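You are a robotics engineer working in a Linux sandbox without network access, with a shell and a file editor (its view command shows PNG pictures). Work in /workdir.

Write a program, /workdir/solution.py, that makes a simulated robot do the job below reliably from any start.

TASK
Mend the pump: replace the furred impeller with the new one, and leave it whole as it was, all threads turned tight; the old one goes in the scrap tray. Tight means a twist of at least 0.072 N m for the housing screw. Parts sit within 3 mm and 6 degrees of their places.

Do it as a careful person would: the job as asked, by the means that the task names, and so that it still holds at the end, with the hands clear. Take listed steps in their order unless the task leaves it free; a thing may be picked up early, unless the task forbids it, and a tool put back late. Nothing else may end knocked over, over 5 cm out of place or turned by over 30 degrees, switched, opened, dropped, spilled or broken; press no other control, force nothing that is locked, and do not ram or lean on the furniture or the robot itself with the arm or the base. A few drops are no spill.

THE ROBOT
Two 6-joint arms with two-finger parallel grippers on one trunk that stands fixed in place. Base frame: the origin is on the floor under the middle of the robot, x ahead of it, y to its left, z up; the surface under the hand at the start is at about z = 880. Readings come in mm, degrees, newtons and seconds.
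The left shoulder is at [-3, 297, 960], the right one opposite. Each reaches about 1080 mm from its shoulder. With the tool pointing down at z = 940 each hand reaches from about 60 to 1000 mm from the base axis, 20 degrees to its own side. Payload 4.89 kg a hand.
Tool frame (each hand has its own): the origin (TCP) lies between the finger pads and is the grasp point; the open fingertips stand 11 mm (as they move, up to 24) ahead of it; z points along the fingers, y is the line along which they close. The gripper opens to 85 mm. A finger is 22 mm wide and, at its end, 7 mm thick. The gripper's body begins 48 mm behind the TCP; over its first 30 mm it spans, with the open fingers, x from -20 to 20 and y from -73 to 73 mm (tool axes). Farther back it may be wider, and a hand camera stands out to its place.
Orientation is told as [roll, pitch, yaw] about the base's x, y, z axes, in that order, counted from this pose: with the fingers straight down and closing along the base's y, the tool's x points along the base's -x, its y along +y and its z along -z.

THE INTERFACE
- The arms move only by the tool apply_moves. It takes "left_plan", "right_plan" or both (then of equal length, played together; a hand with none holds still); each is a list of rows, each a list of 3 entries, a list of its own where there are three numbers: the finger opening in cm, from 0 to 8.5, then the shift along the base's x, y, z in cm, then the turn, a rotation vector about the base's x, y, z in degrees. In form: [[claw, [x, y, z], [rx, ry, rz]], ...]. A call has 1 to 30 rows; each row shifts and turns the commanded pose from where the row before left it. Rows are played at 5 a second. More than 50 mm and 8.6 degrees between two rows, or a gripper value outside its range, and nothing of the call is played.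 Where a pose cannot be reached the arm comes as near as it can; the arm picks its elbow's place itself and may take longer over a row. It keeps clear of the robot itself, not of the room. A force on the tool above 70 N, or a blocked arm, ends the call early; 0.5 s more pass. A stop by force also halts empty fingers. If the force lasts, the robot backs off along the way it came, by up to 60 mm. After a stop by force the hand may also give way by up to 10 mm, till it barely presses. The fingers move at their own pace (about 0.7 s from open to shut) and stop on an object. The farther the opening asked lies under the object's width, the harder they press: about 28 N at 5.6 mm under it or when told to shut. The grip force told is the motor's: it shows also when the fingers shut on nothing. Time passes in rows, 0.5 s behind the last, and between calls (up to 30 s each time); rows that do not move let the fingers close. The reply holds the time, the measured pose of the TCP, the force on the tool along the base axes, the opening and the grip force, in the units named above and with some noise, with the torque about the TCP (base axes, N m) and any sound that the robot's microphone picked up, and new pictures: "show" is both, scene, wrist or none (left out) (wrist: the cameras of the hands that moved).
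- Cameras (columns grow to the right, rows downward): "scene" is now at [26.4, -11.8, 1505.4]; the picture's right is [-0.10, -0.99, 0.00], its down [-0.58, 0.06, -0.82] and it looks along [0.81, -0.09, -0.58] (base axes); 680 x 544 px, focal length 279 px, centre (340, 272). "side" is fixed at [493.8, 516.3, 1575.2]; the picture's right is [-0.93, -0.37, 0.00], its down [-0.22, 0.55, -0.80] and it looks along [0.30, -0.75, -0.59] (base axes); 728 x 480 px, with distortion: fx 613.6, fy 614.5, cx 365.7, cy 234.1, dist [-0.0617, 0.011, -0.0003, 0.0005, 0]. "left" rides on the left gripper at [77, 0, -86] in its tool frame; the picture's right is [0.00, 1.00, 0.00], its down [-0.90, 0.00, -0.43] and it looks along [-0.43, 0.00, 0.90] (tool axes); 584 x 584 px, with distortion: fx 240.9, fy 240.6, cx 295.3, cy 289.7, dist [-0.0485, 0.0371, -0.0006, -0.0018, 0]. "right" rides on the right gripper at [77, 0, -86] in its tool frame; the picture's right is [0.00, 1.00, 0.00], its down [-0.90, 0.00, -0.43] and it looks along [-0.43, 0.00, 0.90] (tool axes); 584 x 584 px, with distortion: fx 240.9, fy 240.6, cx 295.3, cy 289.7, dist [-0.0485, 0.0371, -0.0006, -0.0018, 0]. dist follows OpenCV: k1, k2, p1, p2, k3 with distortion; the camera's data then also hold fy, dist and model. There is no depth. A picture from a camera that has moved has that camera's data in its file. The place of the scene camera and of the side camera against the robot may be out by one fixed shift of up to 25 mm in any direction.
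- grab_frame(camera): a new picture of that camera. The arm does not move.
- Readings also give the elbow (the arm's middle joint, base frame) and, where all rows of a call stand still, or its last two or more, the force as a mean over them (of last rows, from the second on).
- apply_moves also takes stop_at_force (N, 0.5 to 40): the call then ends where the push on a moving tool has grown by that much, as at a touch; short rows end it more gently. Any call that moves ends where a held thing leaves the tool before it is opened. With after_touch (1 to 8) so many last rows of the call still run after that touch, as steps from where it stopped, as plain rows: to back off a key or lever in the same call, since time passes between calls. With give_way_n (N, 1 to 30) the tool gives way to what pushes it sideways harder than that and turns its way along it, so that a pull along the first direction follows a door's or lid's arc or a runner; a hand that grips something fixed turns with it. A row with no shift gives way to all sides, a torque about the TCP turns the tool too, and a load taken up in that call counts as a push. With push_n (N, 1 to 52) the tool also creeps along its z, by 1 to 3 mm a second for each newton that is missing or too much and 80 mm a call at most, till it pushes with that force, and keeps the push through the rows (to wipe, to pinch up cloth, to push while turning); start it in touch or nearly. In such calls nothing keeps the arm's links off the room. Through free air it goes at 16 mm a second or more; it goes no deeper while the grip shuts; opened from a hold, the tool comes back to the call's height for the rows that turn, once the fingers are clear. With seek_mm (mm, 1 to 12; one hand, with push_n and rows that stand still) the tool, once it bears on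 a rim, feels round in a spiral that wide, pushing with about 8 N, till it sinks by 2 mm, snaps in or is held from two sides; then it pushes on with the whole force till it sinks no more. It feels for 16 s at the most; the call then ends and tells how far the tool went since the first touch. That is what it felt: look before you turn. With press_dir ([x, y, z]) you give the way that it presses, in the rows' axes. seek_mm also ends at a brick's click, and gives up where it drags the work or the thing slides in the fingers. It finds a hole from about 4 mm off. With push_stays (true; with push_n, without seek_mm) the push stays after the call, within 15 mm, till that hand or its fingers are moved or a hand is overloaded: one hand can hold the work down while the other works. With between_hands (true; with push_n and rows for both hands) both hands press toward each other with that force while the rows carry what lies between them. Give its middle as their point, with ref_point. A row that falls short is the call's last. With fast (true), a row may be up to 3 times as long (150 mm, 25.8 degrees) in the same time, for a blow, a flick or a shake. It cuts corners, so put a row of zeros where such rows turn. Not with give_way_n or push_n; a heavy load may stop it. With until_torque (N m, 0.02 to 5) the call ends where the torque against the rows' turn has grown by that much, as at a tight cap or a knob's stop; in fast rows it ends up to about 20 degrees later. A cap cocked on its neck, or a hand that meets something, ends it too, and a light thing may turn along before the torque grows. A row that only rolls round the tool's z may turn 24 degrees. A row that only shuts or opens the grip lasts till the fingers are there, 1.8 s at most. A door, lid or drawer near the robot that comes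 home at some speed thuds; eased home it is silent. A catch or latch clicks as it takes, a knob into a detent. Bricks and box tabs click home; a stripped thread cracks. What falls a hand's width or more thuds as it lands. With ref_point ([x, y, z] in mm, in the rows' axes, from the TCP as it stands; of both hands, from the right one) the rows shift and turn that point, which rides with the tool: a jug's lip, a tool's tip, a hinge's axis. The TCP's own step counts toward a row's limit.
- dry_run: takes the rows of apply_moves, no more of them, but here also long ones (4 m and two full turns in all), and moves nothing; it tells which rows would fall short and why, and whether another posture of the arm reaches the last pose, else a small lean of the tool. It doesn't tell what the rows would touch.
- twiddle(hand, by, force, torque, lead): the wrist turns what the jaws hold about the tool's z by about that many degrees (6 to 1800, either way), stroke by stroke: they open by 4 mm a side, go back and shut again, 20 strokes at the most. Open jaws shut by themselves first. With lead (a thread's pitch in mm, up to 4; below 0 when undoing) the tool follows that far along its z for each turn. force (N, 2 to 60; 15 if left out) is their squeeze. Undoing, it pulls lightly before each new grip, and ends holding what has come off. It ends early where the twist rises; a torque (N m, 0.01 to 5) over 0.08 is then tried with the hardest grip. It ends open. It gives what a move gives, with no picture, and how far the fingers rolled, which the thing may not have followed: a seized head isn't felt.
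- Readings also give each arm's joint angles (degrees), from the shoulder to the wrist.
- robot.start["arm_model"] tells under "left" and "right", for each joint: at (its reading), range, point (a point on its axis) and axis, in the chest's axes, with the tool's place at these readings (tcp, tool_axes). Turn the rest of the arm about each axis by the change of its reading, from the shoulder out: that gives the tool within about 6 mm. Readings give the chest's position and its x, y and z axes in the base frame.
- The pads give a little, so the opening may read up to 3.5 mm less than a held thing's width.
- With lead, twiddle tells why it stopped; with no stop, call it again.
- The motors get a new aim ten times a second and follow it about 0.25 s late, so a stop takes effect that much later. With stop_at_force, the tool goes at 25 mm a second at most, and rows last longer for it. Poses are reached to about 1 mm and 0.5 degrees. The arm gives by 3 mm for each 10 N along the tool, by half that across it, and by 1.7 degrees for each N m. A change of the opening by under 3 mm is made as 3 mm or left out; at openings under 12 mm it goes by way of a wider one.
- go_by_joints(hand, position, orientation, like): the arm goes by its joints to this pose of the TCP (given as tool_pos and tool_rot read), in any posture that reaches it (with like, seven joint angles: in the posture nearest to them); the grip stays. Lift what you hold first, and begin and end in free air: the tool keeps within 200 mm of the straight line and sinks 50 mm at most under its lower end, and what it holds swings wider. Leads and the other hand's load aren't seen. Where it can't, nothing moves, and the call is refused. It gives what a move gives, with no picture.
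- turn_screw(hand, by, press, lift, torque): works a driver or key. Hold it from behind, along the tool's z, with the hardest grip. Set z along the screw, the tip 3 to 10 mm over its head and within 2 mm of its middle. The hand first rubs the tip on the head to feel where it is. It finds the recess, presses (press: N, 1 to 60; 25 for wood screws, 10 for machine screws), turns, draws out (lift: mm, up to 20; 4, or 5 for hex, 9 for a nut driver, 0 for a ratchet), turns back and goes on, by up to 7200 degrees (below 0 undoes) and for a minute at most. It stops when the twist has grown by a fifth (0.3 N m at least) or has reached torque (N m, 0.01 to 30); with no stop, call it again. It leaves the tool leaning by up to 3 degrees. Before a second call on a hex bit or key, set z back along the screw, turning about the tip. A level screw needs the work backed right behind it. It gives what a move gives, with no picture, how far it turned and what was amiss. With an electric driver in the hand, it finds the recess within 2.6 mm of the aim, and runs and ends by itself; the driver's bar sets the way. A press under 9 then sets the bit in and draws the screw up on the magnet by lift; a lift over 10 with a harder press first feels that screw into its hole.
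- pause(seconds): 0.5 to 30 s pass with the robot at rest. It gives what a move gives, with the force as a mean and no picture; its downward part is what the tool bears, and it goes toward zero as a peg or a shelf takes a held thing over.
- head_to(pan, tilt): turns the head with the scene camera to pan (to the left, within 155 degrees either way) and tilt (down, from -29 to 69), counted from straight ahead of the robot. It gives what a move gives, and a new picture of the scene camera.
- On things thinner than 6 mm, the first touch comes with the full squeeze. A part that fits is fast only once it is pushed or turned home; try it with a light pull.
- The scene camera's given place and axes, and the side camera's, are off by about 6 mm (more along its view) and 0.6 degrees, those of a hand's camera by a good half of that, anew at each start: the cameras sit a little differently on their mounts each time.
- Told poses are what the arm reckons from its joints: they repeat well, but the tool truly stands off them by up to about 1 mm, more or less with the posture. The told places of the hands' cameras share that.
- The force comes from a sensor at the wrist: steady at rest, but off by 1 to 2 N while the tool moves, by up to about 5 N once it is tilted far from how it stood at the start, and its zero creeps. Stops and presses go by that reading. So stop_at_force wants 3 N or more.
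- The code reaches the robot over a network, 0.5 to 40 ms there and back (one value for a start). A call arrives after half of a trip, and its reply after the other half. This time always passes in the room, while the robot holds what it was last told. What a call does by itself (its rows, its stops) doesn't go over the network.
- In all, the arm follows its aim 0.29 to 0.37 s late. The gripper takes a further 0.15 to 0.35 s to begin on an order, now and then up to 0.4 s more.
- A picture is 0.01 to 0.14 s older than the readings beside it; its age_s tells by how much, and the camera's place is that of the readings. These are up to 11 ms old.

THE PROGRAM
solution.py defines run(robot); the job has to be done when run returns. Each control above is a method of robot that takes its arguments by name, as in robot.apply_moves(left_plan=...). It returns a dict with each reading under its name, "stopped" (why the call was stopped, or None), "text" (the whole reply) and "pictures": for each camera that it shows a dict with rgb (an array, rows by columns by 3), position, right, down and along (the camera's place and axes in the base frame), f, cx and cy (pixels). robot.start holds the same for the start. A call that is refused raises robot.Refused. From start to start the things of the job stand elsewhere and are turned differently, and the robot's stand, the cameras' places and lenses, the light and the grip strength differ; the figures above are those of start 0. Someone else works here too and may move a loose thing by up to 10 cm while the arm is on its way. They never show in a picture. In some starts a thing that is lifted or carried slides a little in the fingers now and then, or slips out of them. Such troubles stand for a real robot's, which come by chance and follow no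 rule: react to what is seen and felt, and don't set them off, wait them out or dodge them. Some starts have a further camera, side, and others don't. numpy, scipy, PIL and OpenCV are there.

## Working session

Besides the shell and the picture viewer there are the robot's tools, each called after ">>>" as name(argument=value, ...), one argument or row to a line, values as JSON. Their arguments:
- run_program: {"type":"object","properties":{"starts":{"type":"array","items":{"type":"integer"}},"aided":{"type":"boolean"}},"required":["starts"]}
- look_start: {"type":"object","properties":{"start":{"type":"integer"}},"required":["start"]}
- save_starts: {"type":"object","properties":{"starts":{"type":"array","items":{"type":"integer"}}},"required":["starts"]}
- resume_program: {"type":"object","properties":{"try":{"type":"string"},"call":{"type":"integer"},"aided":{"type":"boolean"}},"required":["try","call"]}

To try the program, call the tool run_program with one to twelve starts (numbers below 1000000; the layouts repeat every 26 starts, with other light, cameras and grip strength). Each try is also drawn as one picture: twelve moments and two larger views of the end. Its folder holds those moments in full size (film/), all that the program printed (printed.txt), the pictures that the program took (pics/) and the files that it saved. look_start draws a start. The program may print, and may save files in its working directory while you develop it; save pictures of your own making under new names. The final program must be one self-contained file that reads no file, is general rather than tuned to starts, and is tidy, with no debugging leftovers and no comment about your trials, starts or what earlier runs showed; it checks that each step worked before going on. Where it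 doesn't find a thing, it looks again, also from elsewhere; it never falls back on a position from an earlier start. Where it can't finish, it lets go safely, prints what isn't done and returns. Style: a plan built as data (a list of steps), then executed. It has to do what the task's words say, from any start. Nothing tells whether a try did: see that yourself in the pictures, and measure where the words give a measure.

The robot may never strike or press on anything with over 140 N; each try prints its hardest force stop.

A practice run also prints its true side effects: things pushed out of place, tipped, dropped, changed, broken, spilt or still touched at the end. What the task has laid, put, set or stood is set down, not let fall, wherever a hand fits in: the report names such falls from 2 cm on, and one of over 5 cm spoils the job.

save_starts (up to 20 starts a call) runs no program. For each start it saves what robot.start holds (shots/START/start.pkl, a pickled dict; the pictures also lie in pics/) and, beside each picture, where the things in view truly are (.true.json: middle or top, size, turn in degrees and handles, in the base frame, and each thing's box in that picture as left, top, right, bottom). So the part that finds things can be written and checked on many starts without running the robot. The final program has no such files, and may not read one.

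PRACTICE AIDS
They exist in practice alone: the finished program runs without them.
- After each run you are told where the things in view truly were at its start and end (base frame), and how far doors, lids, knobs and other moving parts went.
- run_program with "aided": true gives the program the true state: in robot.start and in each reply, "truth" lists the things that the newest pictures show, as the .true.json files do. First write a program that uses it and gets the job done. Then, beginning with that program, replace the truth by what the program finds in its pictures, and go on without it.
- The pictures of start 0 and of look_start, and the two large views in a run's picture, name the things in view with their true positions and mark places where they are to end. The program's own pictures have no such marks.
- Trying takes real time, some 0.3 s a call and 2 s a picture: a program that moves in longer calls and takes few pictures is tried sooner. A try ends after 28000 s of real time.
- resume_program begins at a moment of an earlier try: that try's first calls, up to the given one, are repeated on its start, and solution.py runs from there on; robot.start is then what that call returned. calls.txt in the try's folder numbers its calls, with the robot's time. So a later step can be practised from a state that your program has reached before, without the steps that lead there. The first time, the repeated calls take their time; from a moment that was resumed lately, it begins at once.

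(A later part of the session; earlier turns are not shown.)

```bash
cd /workdir && cat src/40_motion.py
```

```text
# ---------------------------------------------------------------------------
# The arms
# ---------------------------------------------------------------------------

OPEN, SHUT = 85.0, 0.0
SWIFT, CARRY, SLOW = 45.0, 30.0, 8.0  # mm a row
STILL = (np.zeros(3), np.zeros(3))
LEAST_ELBOW = 13.0
LEAST_WIDTH = 6.0  # of anything that is held
PADS, FINGERTIPS = 12.0, 23.0  # ahead of the TCP, when nearly shut


def pointing(direction, yaw):
    """Tool axes: turned by yaw while pointing down, then swung to the direction."""
    return swing(-Z, direction) @ turn(Z * yaw) @ DOWN


def leaning(yaw, lean):
    """Tool axes that point down and, by lean, toward yaw; the fingers close level."""
    return turn(Z * yaw) @ turn(-Y * lean) @ DOWN


def between_pads(held):
    """A held thing's pose in the tool's frame, with its axis brought midway between the pads."""
    axis, flat = held.R[:, 2], vec(1, 0, 1)
    return Pose(held.p * flat, swing(axis, axis * flat) @ held.R)


def slid(held, across, outward, swivel):
    """A held thing's pose in the tool's frame after it has slid between the pads."""
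    return Pose(vec(across, 0, PADS + outward), turn(Y * swivel)) @ Pose(-Z * PADS) @ held


class Bumped(Trouble):
    """A hand has met something in what was taken for free air."""


class Slid(Trouble):
    """A held thing has moved too far in the fingers to work with."""


class ScrewAmiss(Trouble):
    """A screw still holds where it should be free, or is missing from its hole."""


class Arm:
    """The arm's joints, to tell beforehand what it reaches."""

    def __init__(self, model, chest):
        self.at = np.array(model["at"], float)
        self.limits = np.array(model["range"], float).T
        self.points = chest(model["point"])
        self.axes = np.array(model["axis"], float) @ chest.R.T
        self.tool = chest @ Pose(model["tcp"], np.array(model["tool_axes"], float).T)

    def solve(self, goal):
        """Joint angles for a pose of the tool, or None."""
        angles = self.at.copy()
        for _ in range(50):
            link, points, axes = Pose(), [], []
            for point, axis, change in zip(self.points, self.axes, angles - self.at):
                points.append(link(point))
                axes.append(link.R @ axis)
                link = link @ Pose().turned(turn(axis * change), point)
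            tool = link @ self.tool
            miss = np.r_[goal.p - tool.p, 300 * np.radians(rotvec(goal.R @ tool.R.T))]
            if norm(miss) < 0.3:
                return angles
            slopes = np.vstack([np.cross(axes, tool.p - points).T, 300 * np.array(axes).T])
            step = np.degrees(slopes.T @ np.linalg.solve(slopes @ slopes.T + 100 * np.eye(6), miss))
            angles += step * min(1.0, 20 / np.abs(step).max())
            angles[6] = wrap(angles[6])
            angles[:6] = np.clip(angles, *self.limits)[:6]
        return None

    def reaches(self, *goals, spare=0.0):
        solutions = map(self.solve, goals)
        return all(angles is not None and angles[3] > LEAST_ELBOW + spare for angles in solutions)

    def bearing(self, point):
        """The direction in which the arm reaches out to a point."""
        return heading(point - self.points[0])

    def drawn_in(self, pose):
        """The pose, shifted toward the shoulder as far as it takes to reach it."""
        inward = -turn(Z * self.bearing(pose.p)) @ X
        for distance in range(0, 400, 5):
            if self.reaches(pose.shifted(distance * inward)):
                return pose.shifted(distance * inward)
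        raise Trouble("a place is out of the arm's reach")


def gripper(readings, name):
    """The pose and the opening of a gripper."""
    axes = Rotation.from_euler("xyz", readings[f"{name}_tool_rot"], degrees=True).as_matrix() @ DOWN
    return Pose(readings[f"{name}_tool_pos"], axes), float(readings[f"{name}_opening"])


class Hand:
    """One gripper: what it is told, what it reads and what its camera sees."""

    def __init__(self, robot, name, readings):
        self.robot, self.name, self.readings = robot, name, readings
        chest = Pose(readings["chest position"], np.array(readings["chest axes"], float).T)
        self.arm = Arm(readings["arm_model"][name], chest)
        self.side = 1 if name == "left" else -1
        self.aim = self.pose
        self.claw = min(OPEN, self.opening)
        self.mount = np.zeros(6)  # how its camera sits off the told place
        self.load = self.held = None  # the thing that it holds, and that thing's pose in the tool's frame

    def read(self, what):
        return np.array(self.readings[f"{self.name}_{what}"], float)

    @property
    def pose(self):
        return gripper(self.readings, self.name)[0]

    @property
    def opening(self):
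        return gripper(self.readings, self.name)[1]

    @property
    def force(self):
        return self.read("wrist_force")

    @property
    def twist(self):
        """The torque against a roll about the tool's z axis."""
        return float(-self.read("wrist_torque") @ self.pose.R[:, 2])

    @property
    def wrist(self):
        return float(self.read("joint angles")[6])

    def yaw_of(self, pose):
        """The pose's yaw, counted so that the wrist gets there without passing its end."""
        bearing = self.arm.bearing(pose.p)
        return bearing + wrap(heading(-(swing(pose.R[:, 2], -Z) @ pose.R)[:, 0]) - bearing)

    def steps_to(self, start, goal, pace):
        """Rows (shift, turn) of a straight way."""
        yaws = self.yaw_of(start), self.yaw_of(goal)
        angle = math.hypot(angle_between(start.R[:, 2], goal.R[:, 2]), yaws[1] - yaws[0])
        count = max(1, math.ceil(norm(goal.p - start.p) / pace), math.ceil(angle / min(8.0, pace / 3)))
        while True:
            axes = [pointing(start.R[:, 2] * (1 - t) + goal.R[:, 2] * t, yaws[0] * (1 - t) + yaws[1] * t)
                    for t in np.linspace(0, 1, count + 1)]
            turns = [rotvec(b @ a.T) for a, b in zip(axes, axes[1:])]
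            if max(map(norm, turns)) < 8.5:
                return [((goal.p - start.p) / count, by) for by in turns]
            count += 1

    def check_load(self, gone=False):
        if self.load and (gone or self.opening < LEAST_WIDTH):
            lost, self.load = self.load, None
            lost.fall(self.pose @ self.held)
            raise Trouble(f"the {lost.name} has slipped out of the {self.name} hand")

    def play(self, steps, **options):
        """Play rows, rounded to tenths so that no error adds up; gives why they were stopped, or None."""
        self.check_load()
        rows = np.diff(np.round(np.cumsum(steps, axis=0), 1), axis=0, prepend=0)
        for first in range(0, len(rows), 30):
            plan = []
            for shift, by in rows[first:first + 30]:
                plan.append([self.claw / 10, (shift / 10).tolist(), by.tolist()])
                self.aim = Pose(self.aim.p + shift, turn(by) @ self.aim.R)
            extra = {key: value for key, value in options.items() if first + 30 >= len(rows) or key != "show"}
            self.readings.update(self.robot.apply_moves(**{f"{self.name}_plan": plan}, **extra))
            if self.readings["stopped"]:
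                self.aim = self.pose
                log('   STOP', self.name, self.readings['t'], self.readings['stopped'][:150])  #D
            self.check_load("left the tool" in str(self.readings["stopped"]))
            if self.readings["stopped"]:
                return self.readings["stopped"]
        return None

    def way(self, goals, pace):
        starts = (self.aim,) + tuple(goals)
        return [step for start, goal in zip(starts, goals) for step in self.steps_to(start, goal, pace)]

    def move(self, *goals, pace=SWIFT, claw=None, rest=0, **options):
        """Go through the poses in free air."""
        self.claw = self.claw if claw is None else claw
        stopped = self.play(self.way(goals, pace) + [STILL] * rest, **options)
        if stopped:
            raise Bumped(f"the {self.name} hand was stopped on its way: {stopped}")
        if norm(self.pose.p - self.aim.p) > 6:
            self.aim = self.pose
            raise Trouble(f"the {self.name} hand fell short of its goal")

    def settle(self, goal, pace=CARRY):
        """Go to a pose and take out what the arm is left off it."""
        self.move(goal, pace=pace, rest=2)
        for _ in range(2):
            if norm(self.pose.p - goal.p) < 0.4 and norm(rotvec(self.pose.R @ goal.R.T)) < 0.15:
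                break
            self.aim = self.pose
            self.move(goal, rest=2)
        self.aim = self.pose

    def nudge(self, shift):
        """Take a short step and come to rest."""
        if self.play([(shift, np.zeros(3)), STILL, STILL]):
            raise Trouble(f"the {self.name} hand was stopped in a short step")

    def ease_down(self, seat, top, bottom, gap):
        """Lower the load in short steps, between two heights over its seat.
        Where it catches, try again a little aside, yielding to the push and the twist that were felt."""
        for k in range(16):
            self.settle(seat.shifted(Z * top + turn(Z * 137.5 * k) @ X * gap * math.sqrt(k)), pace=SLOW)
            force, torque = self.force, self.read("wrist_torque")
            for _ in range(30):
                self.nudge(-0.7 * Z)
                height, push, twist = self.pose.p[2] - seat.p[2], self.force - force, self.read("wrist_torque") - torque
                log('      ease', k, self.pose.p - seat.p, push, twist)  #D
                if push[2] > 1.6:
                    break
                if height < bottom:
                    return
            self.move(self.aim.shifted(Z * (seat.p[2] + top - self.aim.p[2])), pace=3.0)
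            if height > (top + bottom) / 2:
                seat = Pose(seat.p + 0.15 * push * FLAT, turn(Z * np.clip(5 * twist[2], -0.6, 0.6)) @ seat.R)
        raise Trouble(f"the {self.load.name} does not go down on its seat")

    def feel(self, shift, force=5.0, pace=4.0):
        """Move till the tool meets something; tells whether it did."""
        start = self.aim
        if not self.play(self.way([start.shifted(shift)], pace), stop_at_force=force):
            return False
        self.aim = start.shifted(unit(shift) * ((self.pose.p - start.p) @ unit(shift)))
        return True

    def about(self, point, steps, **options):
        """Play rows that shift and turn a point that is fixed in the tool's frame."""
        goal = self.aim(point) + sum(shift for shift, _ in steps)
        stopped = self.play(steps, ref_point=[float(v) for v in self.aim.R @ point], **options)
        if not stopped:
            self.aim = self.aim.shifted(goal - self.aim(point))
        return stopped

    def take_up(self, thing, pose):
        self.load, self.held = thing, between_pads(self.pose.inverse() @ pose)

    def shut(self):
        self.claw = SHUT
        self.play([STILL])
        self.play([STILL])
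        st(self, 'grip')  #D
        return self.opening

    def grip(self, width):
        """Shut the fingers on something about that wide."""
        if abs(self.shut() - width) > 4.0:
            raise Trouble(f"the {self.name} hand has not got hold")

    def release(self, claw):
        self.load, self.claw = None, claw
        self.play([STILL])
        if self.opening < claw - 6:
            self.play([STILL] * 3)

    def look(self, *goals, pace=SWIFT, claw=None):
        """Go through the poses, come to rest and take a picture."""
        self.move(*goals, pace=pace, claw=claw, rest=2 if goals else 1, show="wrist")
        return self.view()

    def view(self):
        save(self)  #D
        return View(self.readings["pictures"][self.name], self.pose.p, self.mount,
                    [gripper(self.readings, name) for name in ("left", "right")])

    def sight_load(self, view, slip):
        """The load's pose in the tool's frame as the hand's own camera shows it, and how well that fits."""
        pads, guess = Pose(Z * PADS), slid(self.held, *slip)
        start = view.pose.inverse() @ self.pose

        def held(x):
            return pads.nudged(x) @ pads.inverse() @ guess

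        shape = self.load.shape_in_hand(view, self.pose @ guess)
        x, (share,) = fit([(view, shape, lambda x: start @ held(x))], self.load.slide, self.load.reaches)
        return between_pads(held(x)), share - 0.01 * slip[1]

    def follow_load(self, view):
        """Take note if a picture shows that the load has slid in the fingers."""
        load = self.load
        for slips in load.slips:
            seen, share = max((self.sight_load(view, slip) for slip in slips), key=lambda found: found[1])
            jump = np.linalg.norm(seen(load.outline) - self.held(load.outline), axis=1).max()
            log('      in hand', load.name, 'jump', jump, seen(Z * load.height) - self.held(Z * load.height), seen.p - self.held.p, (self.held.inverse() @ seen).yaw, 'pad', seen(Z * 61)[0], share)  #D
            if share > load.seen_in_grip:
                self.held = seen if jump > load.least_slide else self.held
                return
        raise Slid(f"the {load.name} has moved in the fingers")


def backed(pose, distance):
    return pose.shifted(-distance * pose.R[:, 2])


def sighting(target, distance, axes, pixel_down=-0.15):
    """The tool's pose from which its camera sees the target a little over the picture's middle."""
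    way = axes @ CAMERA.R @ unit(vec(0, pixel_down, 1))
    return Pose(target - distance * way - axes @ CAMERA.p, axes)
```

```bash
cd /workdir && cat src/30_shapes.py src/10_geom.py
```

```text
# ---------------------------------------------------------------------------
# The things of the job. Each frame lies in the middle of the thing's underside
# (the board's: on its top, under the pump), with x away from the pump's outlet.
# ---------------------------------------------------------------------------

PIXEL_OFFSET = 0.5
TABLE_TOP = 880.0
BOARD_MIDDLE, BOARD_HALF, BOARD_THICK = vec(10, 0, 0), (85.0, 280.0), 10.0
PLATE_TOP = 66.0  # the motor's face, over the board
FLANGE_HALF, FLANGE_THICK = (50.0, 56.0), 5.0
BOWL_RADIUS, BOWL_TOP = 39.0, 58.7
INLET_RADIUS, INLET_BORE, INLET_TOP = 16.0, 11.8, 84.1
SCREWS = (vec(0, 48, 0), vec(0, -48, 0))
PINS = (vec(36, 44, 11.1), vec(36, -44, 11.1))
SHAFT_TOP = 21.5
TRAY_HALF, TRAY_FLOOR, TRAY_TOP = (60.0, 47.5), 4.0, 28.0

HOUSING = [(0, BOWL_RADIUS), (BOWL_TOP, BOWL_RADIUS), (BOWL_TOP + 0.1, INLET_RADIUS), (INLET_TOP, INLET_RADIUS)]
STRAINER = [(0, 30), (33, 30), (33.1, 8), (50, 8)]
IMPELLER = [(0, 25), (12, 25), (12.1, 8), (27, 8)]
SCREW = [(-14, 2), (-2, 2), (-1.9, 4.5), (2, 4.5)]  # from the middle of its head
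TRAY = [(0, TRAY_HALF[1]), (TRAY_TOP, TRAY_HALF[1])]
PUMP = [(0, 75), (PLATE_TOP + 5, 75), (PLATE_TOP + BOWL_TOP, 42), (PLATE_TOP + INLET_TOP, 18)]

# The driver's frame lies in its handle's end, with z toward the tip.
BUTT = [(0, 6), (1, 10), (3, 13.3), (6, 15.4), (16.3, 16.3)]
GRIP = [(16.3, 16.3), (54, 16.1), (66, 14.6), (77.5, 12.4)]
COLLAR = [(77.5, 12.4), (84, 12.1), (93, 13.2), (98, 12.4), (101, 9.4), (102, 5)]
SHAFT = [(102.1, 2.9), (189, 2.9)]
BIT = [(189, 2.8), (200, 2.7), (202.5, 2.0), (204.5, 0.8)]
DRIVER = BUTT + GRIP + COLLAR + SHAFT + BIT
TIP = vec(0, 0, 204.5)


def board_shape(eye):
    outline = rectangle(*BOARD_HALF, 0.0, WARM, gap=6.0)
    outline[:, :3] += BOARD_MIDDLE
    outline[faces_eye(outline, eye), 2] = -BOARD_THICK
    return unhidden(outline, eye, lambda points: within(PUMP, points))


def housing_shape(eye):
    flange = rectangle(*FLANGE_HALF, FLANGE_THICK, LIGHT)
    flange = flange[(flange[:, 0] > -49) | (np.abs(flange[:, 1]) > 18)]
    flange[faces_eye(flange, eye), 2] = 0.3
    samples = np.vstack([flange, circle(BOWL_TOP * Z, BOWL_RADIUS, count=72),
                         flanks(eye, [(FLANGE_THICK + 3, BOWL_RADIUS), (BOWL_TOP - 2, BOWL_RADIUS)], gap=5.0)])
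    return np.vstack([unhidden(samples, eye, lambda points: within(HOUSING, points)),
                      circle(INLET_TOP * Z, INLET_BORE, -LIGHT)])


def driver_shape(eye):
    samples = np.vstack([flanks(eye, BUTT, RED, 1.0), flanks(eye, GRIP, -LIGHT), flanks(eye, COLLAR, RED, 1.0),
                         flanks(eye, SHAFT, ANY, 4.0), flanks(eye, BIT, -LIGHT, 1.0),
                         arc(eye, *GRIP[0], Z, RED), arc(eye, *GRIP[-1], -Z, RED), arc(eye, *BIT[0], -Z, -LIGHT)])
    return unhidden(samples, eye, lambda points: within(DRIVER, points))


def bands_shape(eye):
    """The red edges of the handle, which show against any background."""
    return np.vstack([arc(eye, *GRIP[0], Z, RED), arc(eye, *GRIP[-1], -Z, RED), arc(eye, 97.5, 12.5, Z, RED),
                      flanks(eye, COLLAR[1:3], RED, 1.0)])


def handle_shape(eye):
    samples = driver_shape(eye)
    return samples[samples[:, 2] < SHAFT[0][0]]


def plate_shape(eye):
    outline = rectangle(*FLANGE_HALF, 0.0, BLUE)
    return np.vstack([outline[~faces_eye(outline, eye)]]
                     + [circle(screw, 2.8, -LIGHT, 12) for screw in SCREWS]
                     + [circle(pin, 2.3, LIGHT, 12) for pin in PINS])


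def bare_plate_shape(eye):
    return np.vstack([plate_shape(eye), circle(SHAFT_TOP * Z, 3.1, LIGHT, 36)])


def strainer_shape(eye):
    rim = circle(31 * Z, 29.7, BLUE)
    rim[faces_eye(rim, eye), 2] = 3.0
    samples = np.vstack([rim, circle(30.5 * Z, 26.4, -BLUE), spokes(8, 12, 25, 2.35, 32.6, BLUE),
                         flanks(eye, [(6, 29.7), (30, 29.7)], BLUE), flanks(eye, [(35, 8), (49, 8)], BLUE)])
    return unhidden(samples, eye, lambda points: within([(33, 8.5), (50, 8.5)], points))


def impeller_shape(eye, mix):
    samples = np.vstack([circle(3 * Z, 25.1, mix, 60), spokes(6, 11, 23.5, 1.3, 12, LIGHT)])
    return np.vstack([unhidden(samples, eye, lambda points: within([(0, 8.5), (27, 8.5)], points)),
                      circle(27 * Z, 8.1, LIGHT, 20), circle(27 * Z, 3.0, -LIGHT, 16)])


def screw_shape(eye):
    return np.vstack([flanks(eye, SCREW[:2], gap=1.0), arc(eye, *SCREW[0], -Z, ANY)[::4], flanks(eye, SCREW[2:], gap=0.8),
                      arc(eye, *SCREW[2], -Z, ANY)[::2], arc(eye, *SCREW[3], Z, ANY)[::2]])


def tray_shape(eye):
    rim = rectangle(*TRAY_HALF, TRAY_TOP, RED, gap=4.0, corner=10.0)
    rim[faces_eye(rim, eye), 2] = 10.0
    return rim


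def fingers_shape(eye):
    """The outline of the wide open fingers' pads, in the tool's frame."""
    rows = []
    for s in (-1, 1):
        rows += [line((8.5, s * 44.5, 11), (8.5, s * 48, 11), X, -LIGHT, 0.4),
                 line((5.5, s * 42.75, 11), (-5, s * 42.75, 11), -s * Y, -LIGHT, 1.0),
                 line((-10.3, s * 42.5, 4), (-10.3, s * 42.5, -23), -X, -LIGHT, 2.0),
                 line((9, s * 50.65, 9), (9, s * 50.65, 3), s * Y, -LIGHT, 1.0)]
    return np.vstack(rows)


def blueness(view, points):
    """Over a half where the points are bluer than the picture as a whole, under it where they are redder."""
    red, _, blue = view.colours_of(points).mean(axis=0) / np.maximum(np.median(view.rgb[::4, ::4], axis=(0, 1)), 1)
    return blue / (red + blue)


class Thing:
    """Something to look for, which looks the same when turned by its fold."""

    gap, spread = 4.0, vec(10, 10, 1, 0.2, 0.2, 10)
    slide, least_slide = vec(2, 1, 2, 0.3, 3, 2), 2.8  # how it may move in a grip, and what can be seen of that
    # Where to look for it in a grip, the likely places first (across, outward, swivel),
    # in how many pixels round them, and what share of its edges must show there.
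    slips, reaches, seen_in_grip = [list(product([0], (0, 3, 6, 9), [0]))], (5, 4, 3, 2, 1.5), SEEN / 2
    lying, middle = np.eye(3), vec(0, 0, 15)
    footprint = (38.0, 38.0)  # half the size of the bare spot that it is set down on

    def __init__(self, name, shape, profile, fold, juts=()):
        self.name, self.fold = name, fold
        self.shape = self.boldest = shape
        self.radius, self.height = max(radius for _, radius in profile), profile[-1][0]
        self.pose = None  # where it was last seen
        self.outline = np.vstack([circle(z * Z, radius) for z, radius in profile] + list(juts))[:, :3]

    def turns(self):
        return yaws(7.5, self.fold / 2)

    def fit(self, views, guess, spread):
        """Its pose near a guess, and the share of its edges that were found."""
        pose, share = fit_pose(views, self.shape, guess, spread)
        log('      fit', self.name, pose.p, round(pose.yaw, 1), round(pose.tilt, 1), 'share', share, 'colour', float(self.has_its_colour(views[-1], pose)))  #D
        return pose, share * self.has_its_colour(views[-1], pose)

    def has_its_colour(self, view, pose):
        return True

    def shape_in_hand(self, view, pose):
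        return view.past_grippers(self.shape, pose)

    def detect(self, view, place, span):
        """Its best fit in a picture, within the span round a place."""
        guesses = scan(view, self.shape, Pose(place, self.lying), self.turns(), span, self.gap)[:5]
        return max((self.fit([view], guess, self.spread) for guess in guesses), key=lambda found: found[1])

    def hull(self):
        """Points round it, in the base frame."""
        return self.pose(self.outline)

    def fall(self, pose):
        """Reckon where it is after it has slipped out of a hand at that pose."""
        self.pose = Pose((*(pose(self.middle) - self.lying @ self.middle)[:2], TABLE_TOP + 5), self.lying)


class Part(Thing):
    """A part of the pump, which is gripped from above by its stem."""

    def __init__(self, name, shape, profile, fold, depth, **more):
        super().__init__(name, shape, profile, fold, **more)
        self.depth = depth  # how far it must rise to come free
        self.tips, self.width = profile[-2][0] + 2.5, 2 * profile[-1][1]  # of the fingers on its stem
        self.claw = self.width + 20


class Housing(Part):
    spread, seen_in_grip, footprint = vec(10, 10, 2, 3, 3, 10), 0.85 * SEEN, FLANGE_HALF

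    def __init__(self):
        super().__init__("housing", housing_shape, HOUSING, 360, 57,
                         juts=[rectangle(*FLANGE_HALF, 14.0), line((-68, 0, 35), (-39, 0, 35), Z)])

    def detect(self, view, place, span):
        """After a fall it may stand tilted over an edge."""
        found = [super().detect(view, place, span)]
        if found[0][1] < 0.65:
            guesses = scan(view, self.shape, Pose(found[0][0].p), tilted(self.turns(), 6.5), 18, 3.0)
            found += [self.fit([view], guess, self.spread) for guess in guesses[:3]]
        return max(found, key=lambda each: each[1])


class SmallPart(Part):
    """A light round part, which may lie tilted over an edge."""

    gap, spread = 2.5, vec(10, 10, 1, 10, 10, 10)

    def turns(self):
        return tilted(yaws(15, self.fold / 2), 19)


class Impeller(SmallPart):
    """The furred impeller is browner than the picture as a whole, the new one is not."""

    def __init__(self, name, mix, blues):
        super().__init__(name, lambda eye: impeller_shape(eye, mix), IMPELLER, 60, 27)
        self.blues = blues

    def has_its_colour(self, view, pose):
        return self.blues[0] <= blueness(view, pose(circle(self.height * Z, 5.5, count=12)[:, :3])) <= self.blues[1]


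class Tray(Thing):
    def __init__(self):
        super().__init__("scrap tray", tray_shape, TRAY, 180, juts=[rectangle(*TRAY_HALF, TRAY_TOP)])

    def has_its_colour(self, view, pose):
        red, green, _ = view.colours_of(pose(rectangle(*np.subtract(TRAY_HALF, 8), TRAY_TOP)[:, :3])).T
        return np.mean(green < 0.6 * red) > 0.6


class Screw(Thing):
    """A loose screw, which lies on its side. It is grey, unlike the wood."""

    spread, tip, middle = vec(3, 0, 3, 0, 10, 0), SCREW[0][0] * Z, SCREW[0][0] * Z / 2
    tilt = 78.0
    lying = turn(X * tilt)

    def __init__(self):
        super().__init__("screw", screw_shape, SCREW, 360)

    def sightings(self, view, floor, span):
        """Poses of what may be screws within the span round a place on a floor, each with how well it fits."""
        for points in specks(view, floor + 4 * Z, span):
            _, width, length = np.sqrt(12 * np.abs(np.linalg.eigvalsh(np.cov(points.T))))
            if 13 < length < 23 and 7 < width < 13.5 and blueness(view, points) > 0.47:
                guess = scan(view, self.shape, Pose(points.mean(axis=0) + 0.9 * Z, self.lying), yaws(4, 180), 7, 1.0)[0]
                yield fit_pose([view], self.shape, guess, self.spread, (2, 1.5))


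class Driver(Thing):
    """The screwdriver. After a fall it may lean on something, or stand in a screw."""

    spread, lying, middle = vec(10, 5, 10, 0.3, 10, 0), turn(X * 93.2), vec(0, 0, 80)
    slide, least_slide = vec(2, 1, 0, 0.5, 2, 0), 0.8
    slips = [[(0, 0, 0)], list(product(range(-20, 21, 4), (0, 6, 12), range(-20, 21, 4)))]
    reaches = (8, 6, 4, 3, 2, 1.5)
    # By how much the tip points down, and how high the handle's end is over the table.
    attitudes = ((3, 22), (78, 283), (-17, 17), (86, 287), (68, 272), (25, 100), (0, 95), (-38, 17), (48, 170))

    def __init__(self):
        super().__init__("screwdriver", driver_shape, DRIVER, 360)
        self.boldest = handle_shape

    def shape_in_hand(self, view, pose):
        return bands_shape

    def detect(self, view, place, span):
        best, spread = (None, 0.0), self.spread
        for pitch, height in self.attitudes:
            start = Pose((*place[:2], TABLE_TOP + height), turn(X * (90 + pitch)))
            step = 9 / max(0.2, math.cos(math.radians(pitch)))
            for guess in scan(view, handle_shape, start, yaws(step, 180), span, 5.5)[:3]:
                guess = fit_pose([view], handle_shape, guess, spread, (8, 6, 4, 3))[0]
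                best = max(best, self.fit([view], guess, spread), key=lambda found: found[1])
            if best[1] > 0.58:
                break
            spread = vec(10, 10, 10, 10, 10, 0)
        return best

    def fall(self, pose):
        super().fall(pose)
        if pose.tilt > 160:
            self.pose = pose
import math
from collections import Counter, namedtuple
from contextlib import contextmanager
from itertools import product

import cv2
import numpy as np
from scipy.spatial.transform import Rotation

# ---------------------------------------------------------------------------
# Geometry (mm and degrees throughout)
# ---------------------------------------------------------------------------

X, Y, Z = np.eye(3)
FLAT = X + Y  # keeps the level part of a vector
DOWN = np.diag([-1.0, 1.0, -1.0])  # the tool's axes at orientation [0, 0, 0]


class Trouble(Exception):
    """A step did not work out."""


def vec(*values):
    return np.array(values, float)


def unit(v):
    return v / np.linalg.norm(v, axis=-1, keepdims=True)


def norm(v):
    return float(np.linalg.norm(v))


def turn(rotvec):
    return cv2.Rodrigues(np.radians(np.asarray(rotvec, float)))[0]


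def rotvec(matrix):
    return Rotation.from_matrix(matrix).as_rotvec(degrees=True)


def swing(a, b):
    """The shortest turn that takes direction a to direction b."""
    axis = np.cross(unit(a), unit(b))
    if norm(axis) < 1e-9:
        return np.eye(3)
    return turn(unit(axis) * angle_between(a, b))


def angle_between(a, b):
    return math.degrees(math.atan2(norm(np.cross(a, b)), a @ b))


def heading(v):
    return math.degrees(math.atan2(v[1], v[0]))


def wrap(angle, period=360.0):
    return (angle + period / 2) % period - period / 2


class Pose:
    """A rigid transform: pose @ pose composes, pose(points) maps points."""

    def __init__(self, p=(0, 0, 0), R=None):
        self.p = np.array(p, float)
        self.R = np.eye(3) if R is None else R

    def __matmul__(self, other):
        return Pose(self(other.p), self.R @ other.R)

    def __call__(self, points):
        return np.asarray(points, float) @ self.R.T + self.p

    def inverse(self):
        return Pose(-self.R.T @ self.p, self.R.T)

    def shifted(self, by):
        return Pose(self.p + by, self.R)

    def turned(self, matrix, about):
        return Pose(about + matrix @ (self.p - about), matrix @ self.R)

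    def nudged(self, six):
        """Shifted and turned in its own axes."""
        return self @ Pose(six[:3], turn(six[3:]))

    @property
    def yaw(self):
        return heading(self.R[:, 0])

    @property
    def tilt(self):
        return angle_between(self.R[:, 2], Z)


def upright(p, yaw=0.0):
    return Pose(p, turn(Z * yaw))
```

```bash
cd /workdir && cat dev/e_stray.py; cat dev/mk.sh; cat dev/dbg.py; cat dev/ed.py
```

```text
import traceback
def pull_out(job, side, spot, head):
    hand = job.left if side > 0 else job.right
    job.return_driver(); job.park(job.other(hand))
    axes = leaning(job.pump.yaw + 90 * side, -78)
    outward = job.pump.R[:, 1] * side
    tool = Pose(job.pump(SCREWS[0] * side + Z * 12) - axes @ HEAD_IN_HAND, axes)
    hand.move(*job.way_over(hand, tool.shifted(25 * outward + 5 * Z)), claw=ROUND_HEAD)
    hand.settle(tool, pace=4)
    w = hand.shut(); log('PULL', w)
    hand.move(hand.aim.shifted(Z * 20), pace=3)
    hand.move(hand.aim.shifted(outward * 15), pace=5)
    p = job.board(vec(*spot, 0 if spot[0] > -75 else -10))
    job.stray.pose = Pose(p + Z * 5, job.stray.lying)
    ok = [h for h in range(0, 360, 15) if job.has_room(hand, Pose(p + Z * 25.5, leaning(h + 180, 0)))]
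    log('HEADINGS', ok); head = min(ok, key=lambda h: abs(wrap(h - head))); log('LAID', p, head)
    axes = leaning(head + 180, 0)
    hand.move(*job.way_over(hand, Pose(p + Z * 25.5, axes)), pace=20)
    hand.release(ROUND_HEAD)
    hand.move(backed(hand.aim, 40), pace=SLOW)
    tr(job.robot.grab_frame(camera='scene'), 'housing screw')
    job.park(hand)
def cycle(job, side, spot, head):
    log('CYCLE', side, spot, head, 't', job.readings['t'])
    try:
        pull_out(job, side, spot, head)
        job.stand_screws()
        return True
    except Exception as e:
        log('EXC', traceback.format_exc()); attempt(job.robot, job.recover)
#!/bin/bash
# builds an experiment: library + debug helpers + stdin
cd /workdir; cat src/[1-8]*.py dev/dbg.py - > solution.py; python3 -c "import ast;ast.parse(open('solution.py').read())"; date
import builtins, pickle
np.set_printoptions(suppress=True, linewidth=200)
_log = open('log.txt', 'w')
def log(*a):
    builtins.print(*[np.round(x, 2) if isinstance(x, (np.ndarray, float)) else x for x in a], file=_log, flush=True)
def st(h, tag=''):
    l = h.readings; n = h.name
    log(tag, 't', l['t'], n, l[n + '_tool_pos'], l[n + '_tool_rot'], 'F', l[n + '_wrist_force'], 'T', l[n + '_wrist_torque'], 'op', l[n + '_opening'], l[n + '_grip_force'], 'J', l[n + '_joint angles'][3], l[n + '_joint angles'][6], l.get('stopped') or '')
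_n = [0]
def save(h, tag=None):
    _n[0] += 1
    d = dict(h.readings['pictures'][h.name]); d['reading'] = {k: v for k, v in h.readings.items() if k not in ('pictures', 'arm_model', 'text')}
    d['hand'] = h.name; d['mount'] = h.mount.copy()
    log('  pic', _n[0], h.name)
    pickle.dump(d, open(f'{tag or "v%03d" % _n[0]}.pkl', 'wb'))
def tr(o, *names):
    for t in o.get('truth') or []:
        if any(n in t['name'] for n in names): log('    T', t['name'], t.get('centre'), t.get('yaw'), t.get('tilt'), t.get('foot_top_z'))
def truth(o, name): return [x for x in o['truth'] if x['name'] == name]
def extra(o):
    keys = ('left_', 'right_', 'chest', 'head', 't:')
    log('    X', ' | '.join(l for l in o['text'].split('\n') if not l.startswith(keys)))
def dump(job, tag='state'):
    things = {id(v): k for k, v in job.__dict__.items() if isinstance(v, Thing)}
    def enc(v):
        if isinstance(v, Hand): return ('attr', v.name)
        if isinstance(v, Thing): return ('attr', things[id(v)])
        if isinstance(v, Pose): return ('pose', v.p.tolist(), v.R.tolist())
        if isinstance(v, np.ndarray): return ('arr', v.tolist())
        if isinstance(v, dict): return ('dict', {k: enc(x) for k, x in v.items()})
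        if isinstance(v, list): return ('list', [enc(x) for x in v])
        if isinstance(v, np.floating): return ('raw', float(v))
        return ('raw', v)
    d = {k: enc(v) for k, v in job.__dict__.items() if k not in ('robot', 'readings', 'left', 'right', 'overview') and not isinstance(v, Thing)}
    d['_things'] = {k: enc(getattr(job, k).pose) for k in things.values()}
    d['_hands'] = {h.name: {k: enc(v) for k, v in h.__dict__.items() if k not in ('robot', 'readings', 'arm', 'name')} for h in (job.left, job.right)}
    d['_start'] = {k: job.readings[k] for k in ('arm_model', 'chest position', 'chest axes')}
    d['_t'] = job.readings['t']
    open(tag + '.txt', 'w').write(repr(d))
def restore(robot, d):
    class R: pass
    r = R(); r.start = dict(d['_start']); r.start.update({k: v for k, v in robot.pause(seconds=0.5).items() if k not in d['_start']})
    job = Job(r); job.robot = job.left.robot = job.right.robot = robot
    def dec(v):
        if v[0] == 'attr': return getattr(job, v[1])
        if v[0] == 'pose': return Pose(v[1], np.array(v[2]))
        if v[0] == 'arr': return np.array(v[1])
        if v[0] == 'dict': return {k: dec(x) for k, x in v[1].items()}
        if v[0] == 'list': return [dec(x) for x in v[1]]
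        return v[1]
    for k, v in d.items():
        if k[0] != '_': setattr(job, k, dec(v))
    for k, v in d['_things'].items(): getattr(job, k).pose = dec(v)
    for n, attrs in d['_hands'].items():
        for k, v in attrs.items(): setattr(getattr(job, n), k, dec(v))
    return job
def sub(path, pairs):
    path='/workdir/src/'+path
    s=open(path).read()
    for a,b in pairs:
        assert s.count(a)==1, (path, s.count(a), a)
        s=s.replace(a,b)
    open(path,'w').write(s)
def between(path, a, b, new):
    path='/workdir/src/'+path
    s=open(path).read(); i=s.index(a); j=s.index(b,i) if b else len(s)
    open(path,'w').write(s[:i]+new+s[j:])
```

```bash
cd /workdir && ls runs/047_start215 | grep -v pkl | head -30; tail -40 runs/047_start215/log.txt | cut -c1-220; cat runs/047_start215/printed.txt | tail; grep -n "grip t" runs/047_start220/log.txt | cut -c1-220 | tail -12
```

```text
calls.txt
film
film.png
free33.png
free38.png
log.txt
pics
printed.txt
solution.py
step_0.txt
step_17.txt
step_193.txt
step_295.txt
step_3.txt
step_33.txt
step_375.txt
step_412.txt
step_445.txt
step_498.txt
step_536.txt
step_600.txt
step_753.txt
step_870.txt
step_906.txt
  pic 84 left
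      in hand screwdriver jump 0.22 [-0.22 -0.   -0.  ] [-0.  0. -0.] -0.0 pad -0.52 0.61
      pump [ 0.03 -0.02  0.  ] -0.26 0.89 tip [ -0.52   0.   155.2 ]
  stroke 809.1 [-0.67 -0.28  8.47] [-1.3  1.3  4.1] 0.0 29.3
  pic 85 left
      in hand screwdriver jump 0.56 [-0.56 -0.   -0.  ] [ 0.  0. -0.] -0.0 pad -0.61 0.68
      pump [ 0.03 -0.18  0.  ] -0.25 0.86 tip [ -0.52   0.   155.2 ]
  stroke 818.2 [-0.4  -0.2   7.77] [-2.2  1.   3.9] -0.02 29.3
  pic 86 left
      in hand screwdriver jump 0.14 [-0.14 -0.   -0.  ] [-0.07  0.   -0.  ] 0.0 pad -0.54 0.66
      pump [-0.    0.21  0.  ] -0.27 0.9 tip [ -0.52   0.   155.2 ]
  stroke 832.5 [-0.55 -0.23  6.97] [-2.5  1.2  4.3] -0.02 29.3
  pic 87 left
      in hand screwdriver jump 0.23 [-0.23 -0.   -0.  ] [-0.11  0.   -0.  ] -0.0 pad -0.59 0.68
      pump [0.14 0.08 0.  ] -0.16 0.85 tip [ -0.52   0.   155.2 ]
  stroke 844.1 [-0.95 -0.14  6.47] [-1.6  1.2  5.7] -0.01 29.3
  pic 88 left
      in hand screwdriver jump 0.5 [-0.5  0.  -0. ] [-0.13  0.   -0.  ] -0.0 pad -0.69 0.68
      pump [0.15 0.02 0.  ] -0.26 0.88 tip [ -0.52   0.   155.2 ]
   STOP left 854.4 stopped in row 8 (left hand): the torque grew by the amount asked; the commanded pose is now the measured one
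  stroke 854.4 [-0.95 -0.45  6.46] [-1.   0.3  0.4] -0.02 29.3
   twist -0.0 [-1.02 47.55  6.46] [-0.5  1.3  5.8] 29.3
   twist 0.03 [-1.   47.43  6.46] [-1.3  0.8  5.3] 29.3
   twist 0.04 [-0.93 47.27  6.47] [-1.5  0.8  4.7] 29.3
   twist 0.06 [-0.91 47.    6.56] [-1.   0.3  4.8] 29.3
   twist 0.09 [-1.01 47.14  6.56] [-1.8  0.1  5.6] 29.3
   twist 0.09 [-1.05 46.96  6.56] [-0.5  0.   5.7] 29.3
   twist 0.12 [-1.05 47.14  6.56] [-1.1  0.3  4.2] 29.3
   twist 0.17 [-0.95 47.14  6.67] [-1.4  0.7  6.4] 29.3
STEP put the screwdriver back t 870.4
  pic 89 left
      in hand screwdriver jump 0.29 [0.29 0.   0.  ] [-0.14  0.    0.  ] -0.0 pad -0.46 0.63
closing 179.6
grip t 889.7 right [726.8, -55.6, 1042.9] [0.3, -46.0, 89.7] F [1.3, 0.0, 0.3] T [0.05, 0.22, 0.25] op 27.4 43.2 J 79.2 -83.0 
taken [-85.6    0.     6.42] [118.9    0.     6.77]
roll 0.09
   STOP right 901.7 stopped in row 8 (right hand): the force on the tool changed by as much as was asked; the commanded pose now lies on the row's line, as far along as t
  pic 90 right
      fit screwdriver [809.54   6.77 906.02] -1.4 92.9 share 0.88 colour 1.0
STEP clear the hands t 906.9
[ WARN:0@912.174] global loadsave.cpp:1063 imwrite_ Unsupported depth image for selected encoder is fallbacked to CV_8U.
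Done: the pump has its new impeller and both screws are tight.
336:grip t 764.1 left [668.2, 49.9, 904.5] [0.2, 0.0, 107.4] F [-0.1, -0.2, 0.8] T [0.0, 0.02, 0.04] op 8.7 42.1 J 79.6 127.8 
356:grip t 811.3 right [857.8, -235.0, 917.8] [0.2, -3.5, 89.0] F [0.5, -0.5, 0.5] T [0.02, 0.04, 0.01] op 33.3 42.2 J 52.5 -86.4 
361:grip t 832.7 left [774.2, 19.7, 1087.3] [-60.1, 0.1, 0.5] F [-1.7, -0.3, 1.8] T [0.22, -0.09, 0.31] op 27.2 42.1 J 70.3 10.0 
368:grip t 860.1 right [774.2, -11.7, 1058.2] [26.6, 38.1, -51.3] F [-1.4, 0.0, 0.6] T [-0.11, -0.11, 0.0] op 29.1 41.9 J 65.1 72.2 
431:grip t 1030.3 left [773.7, 19.1, 1038.0] [-1.5, -45.4, -87.8] F [-2.8, 0.9, 1.8] T [0.07, -0.08, 0.14] op 27.7 42.2 J 67.4 -77.9 
437:grip t 1056.0 right [817.4, 7.3, 1088.4] [60.3, -0.4, -0.3] F [-0.6, -0.7, 0.6] T [0.0, -0.12, 0.08] op 33.3 41.9 J 58.2 13.1 
465:grip t 1118.3 right [662.5, -125.2, 904.7] [0.0, 0.1, -50.6] F [0.2, -0.8, 0.0] T [0.13, 0.02, 0.01] op 8.7 41.3 J 88.1 65.0 
491:grip t 1170.8 right [858.5, -255.8, 917.6] [-0.4, -3.5, 91.8] F [-0.2, -0.5, 0.2] T [0.18, -0.03, 0.01] op 33.6 41.8 J 54.1 -90.6 
496:grip t 1192.4 left [773.8, 19.8, 1088.5] [-60.3, 0.6, 0.2] F [-1.5, 0.6, 2.5] T [0.23, -0.12, 0.05] op 27.7 41.5 J 69.9 9.3 
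503:grip t 1218.6 right [774.8, -11.6, 1059.0] [27.4, 37.4, -49.7] F [-1.2, -0.8, 0.6] T [0.0, 0.0, 0.04] op 28.8 41.8 J 64.8 70.7 
556:grip t 1368.1 left [774.7, 18.1, 1038.5] [0.0, -45.3, -89.8] F [-1.6, 1.0, 1.6] T [0.11, -0.08, 0.1] op 27.7 41.8 J 67.1 -79.0 
562:grip t 1390.8 right [817.5, 7.3, 1088.7] [60.1, 0.1, -0.3] F [-0.3, -0.2, 0.8] T [0.08, -0.08, -0.08] op 33.3 41.8 J 57.8 13.0 
```

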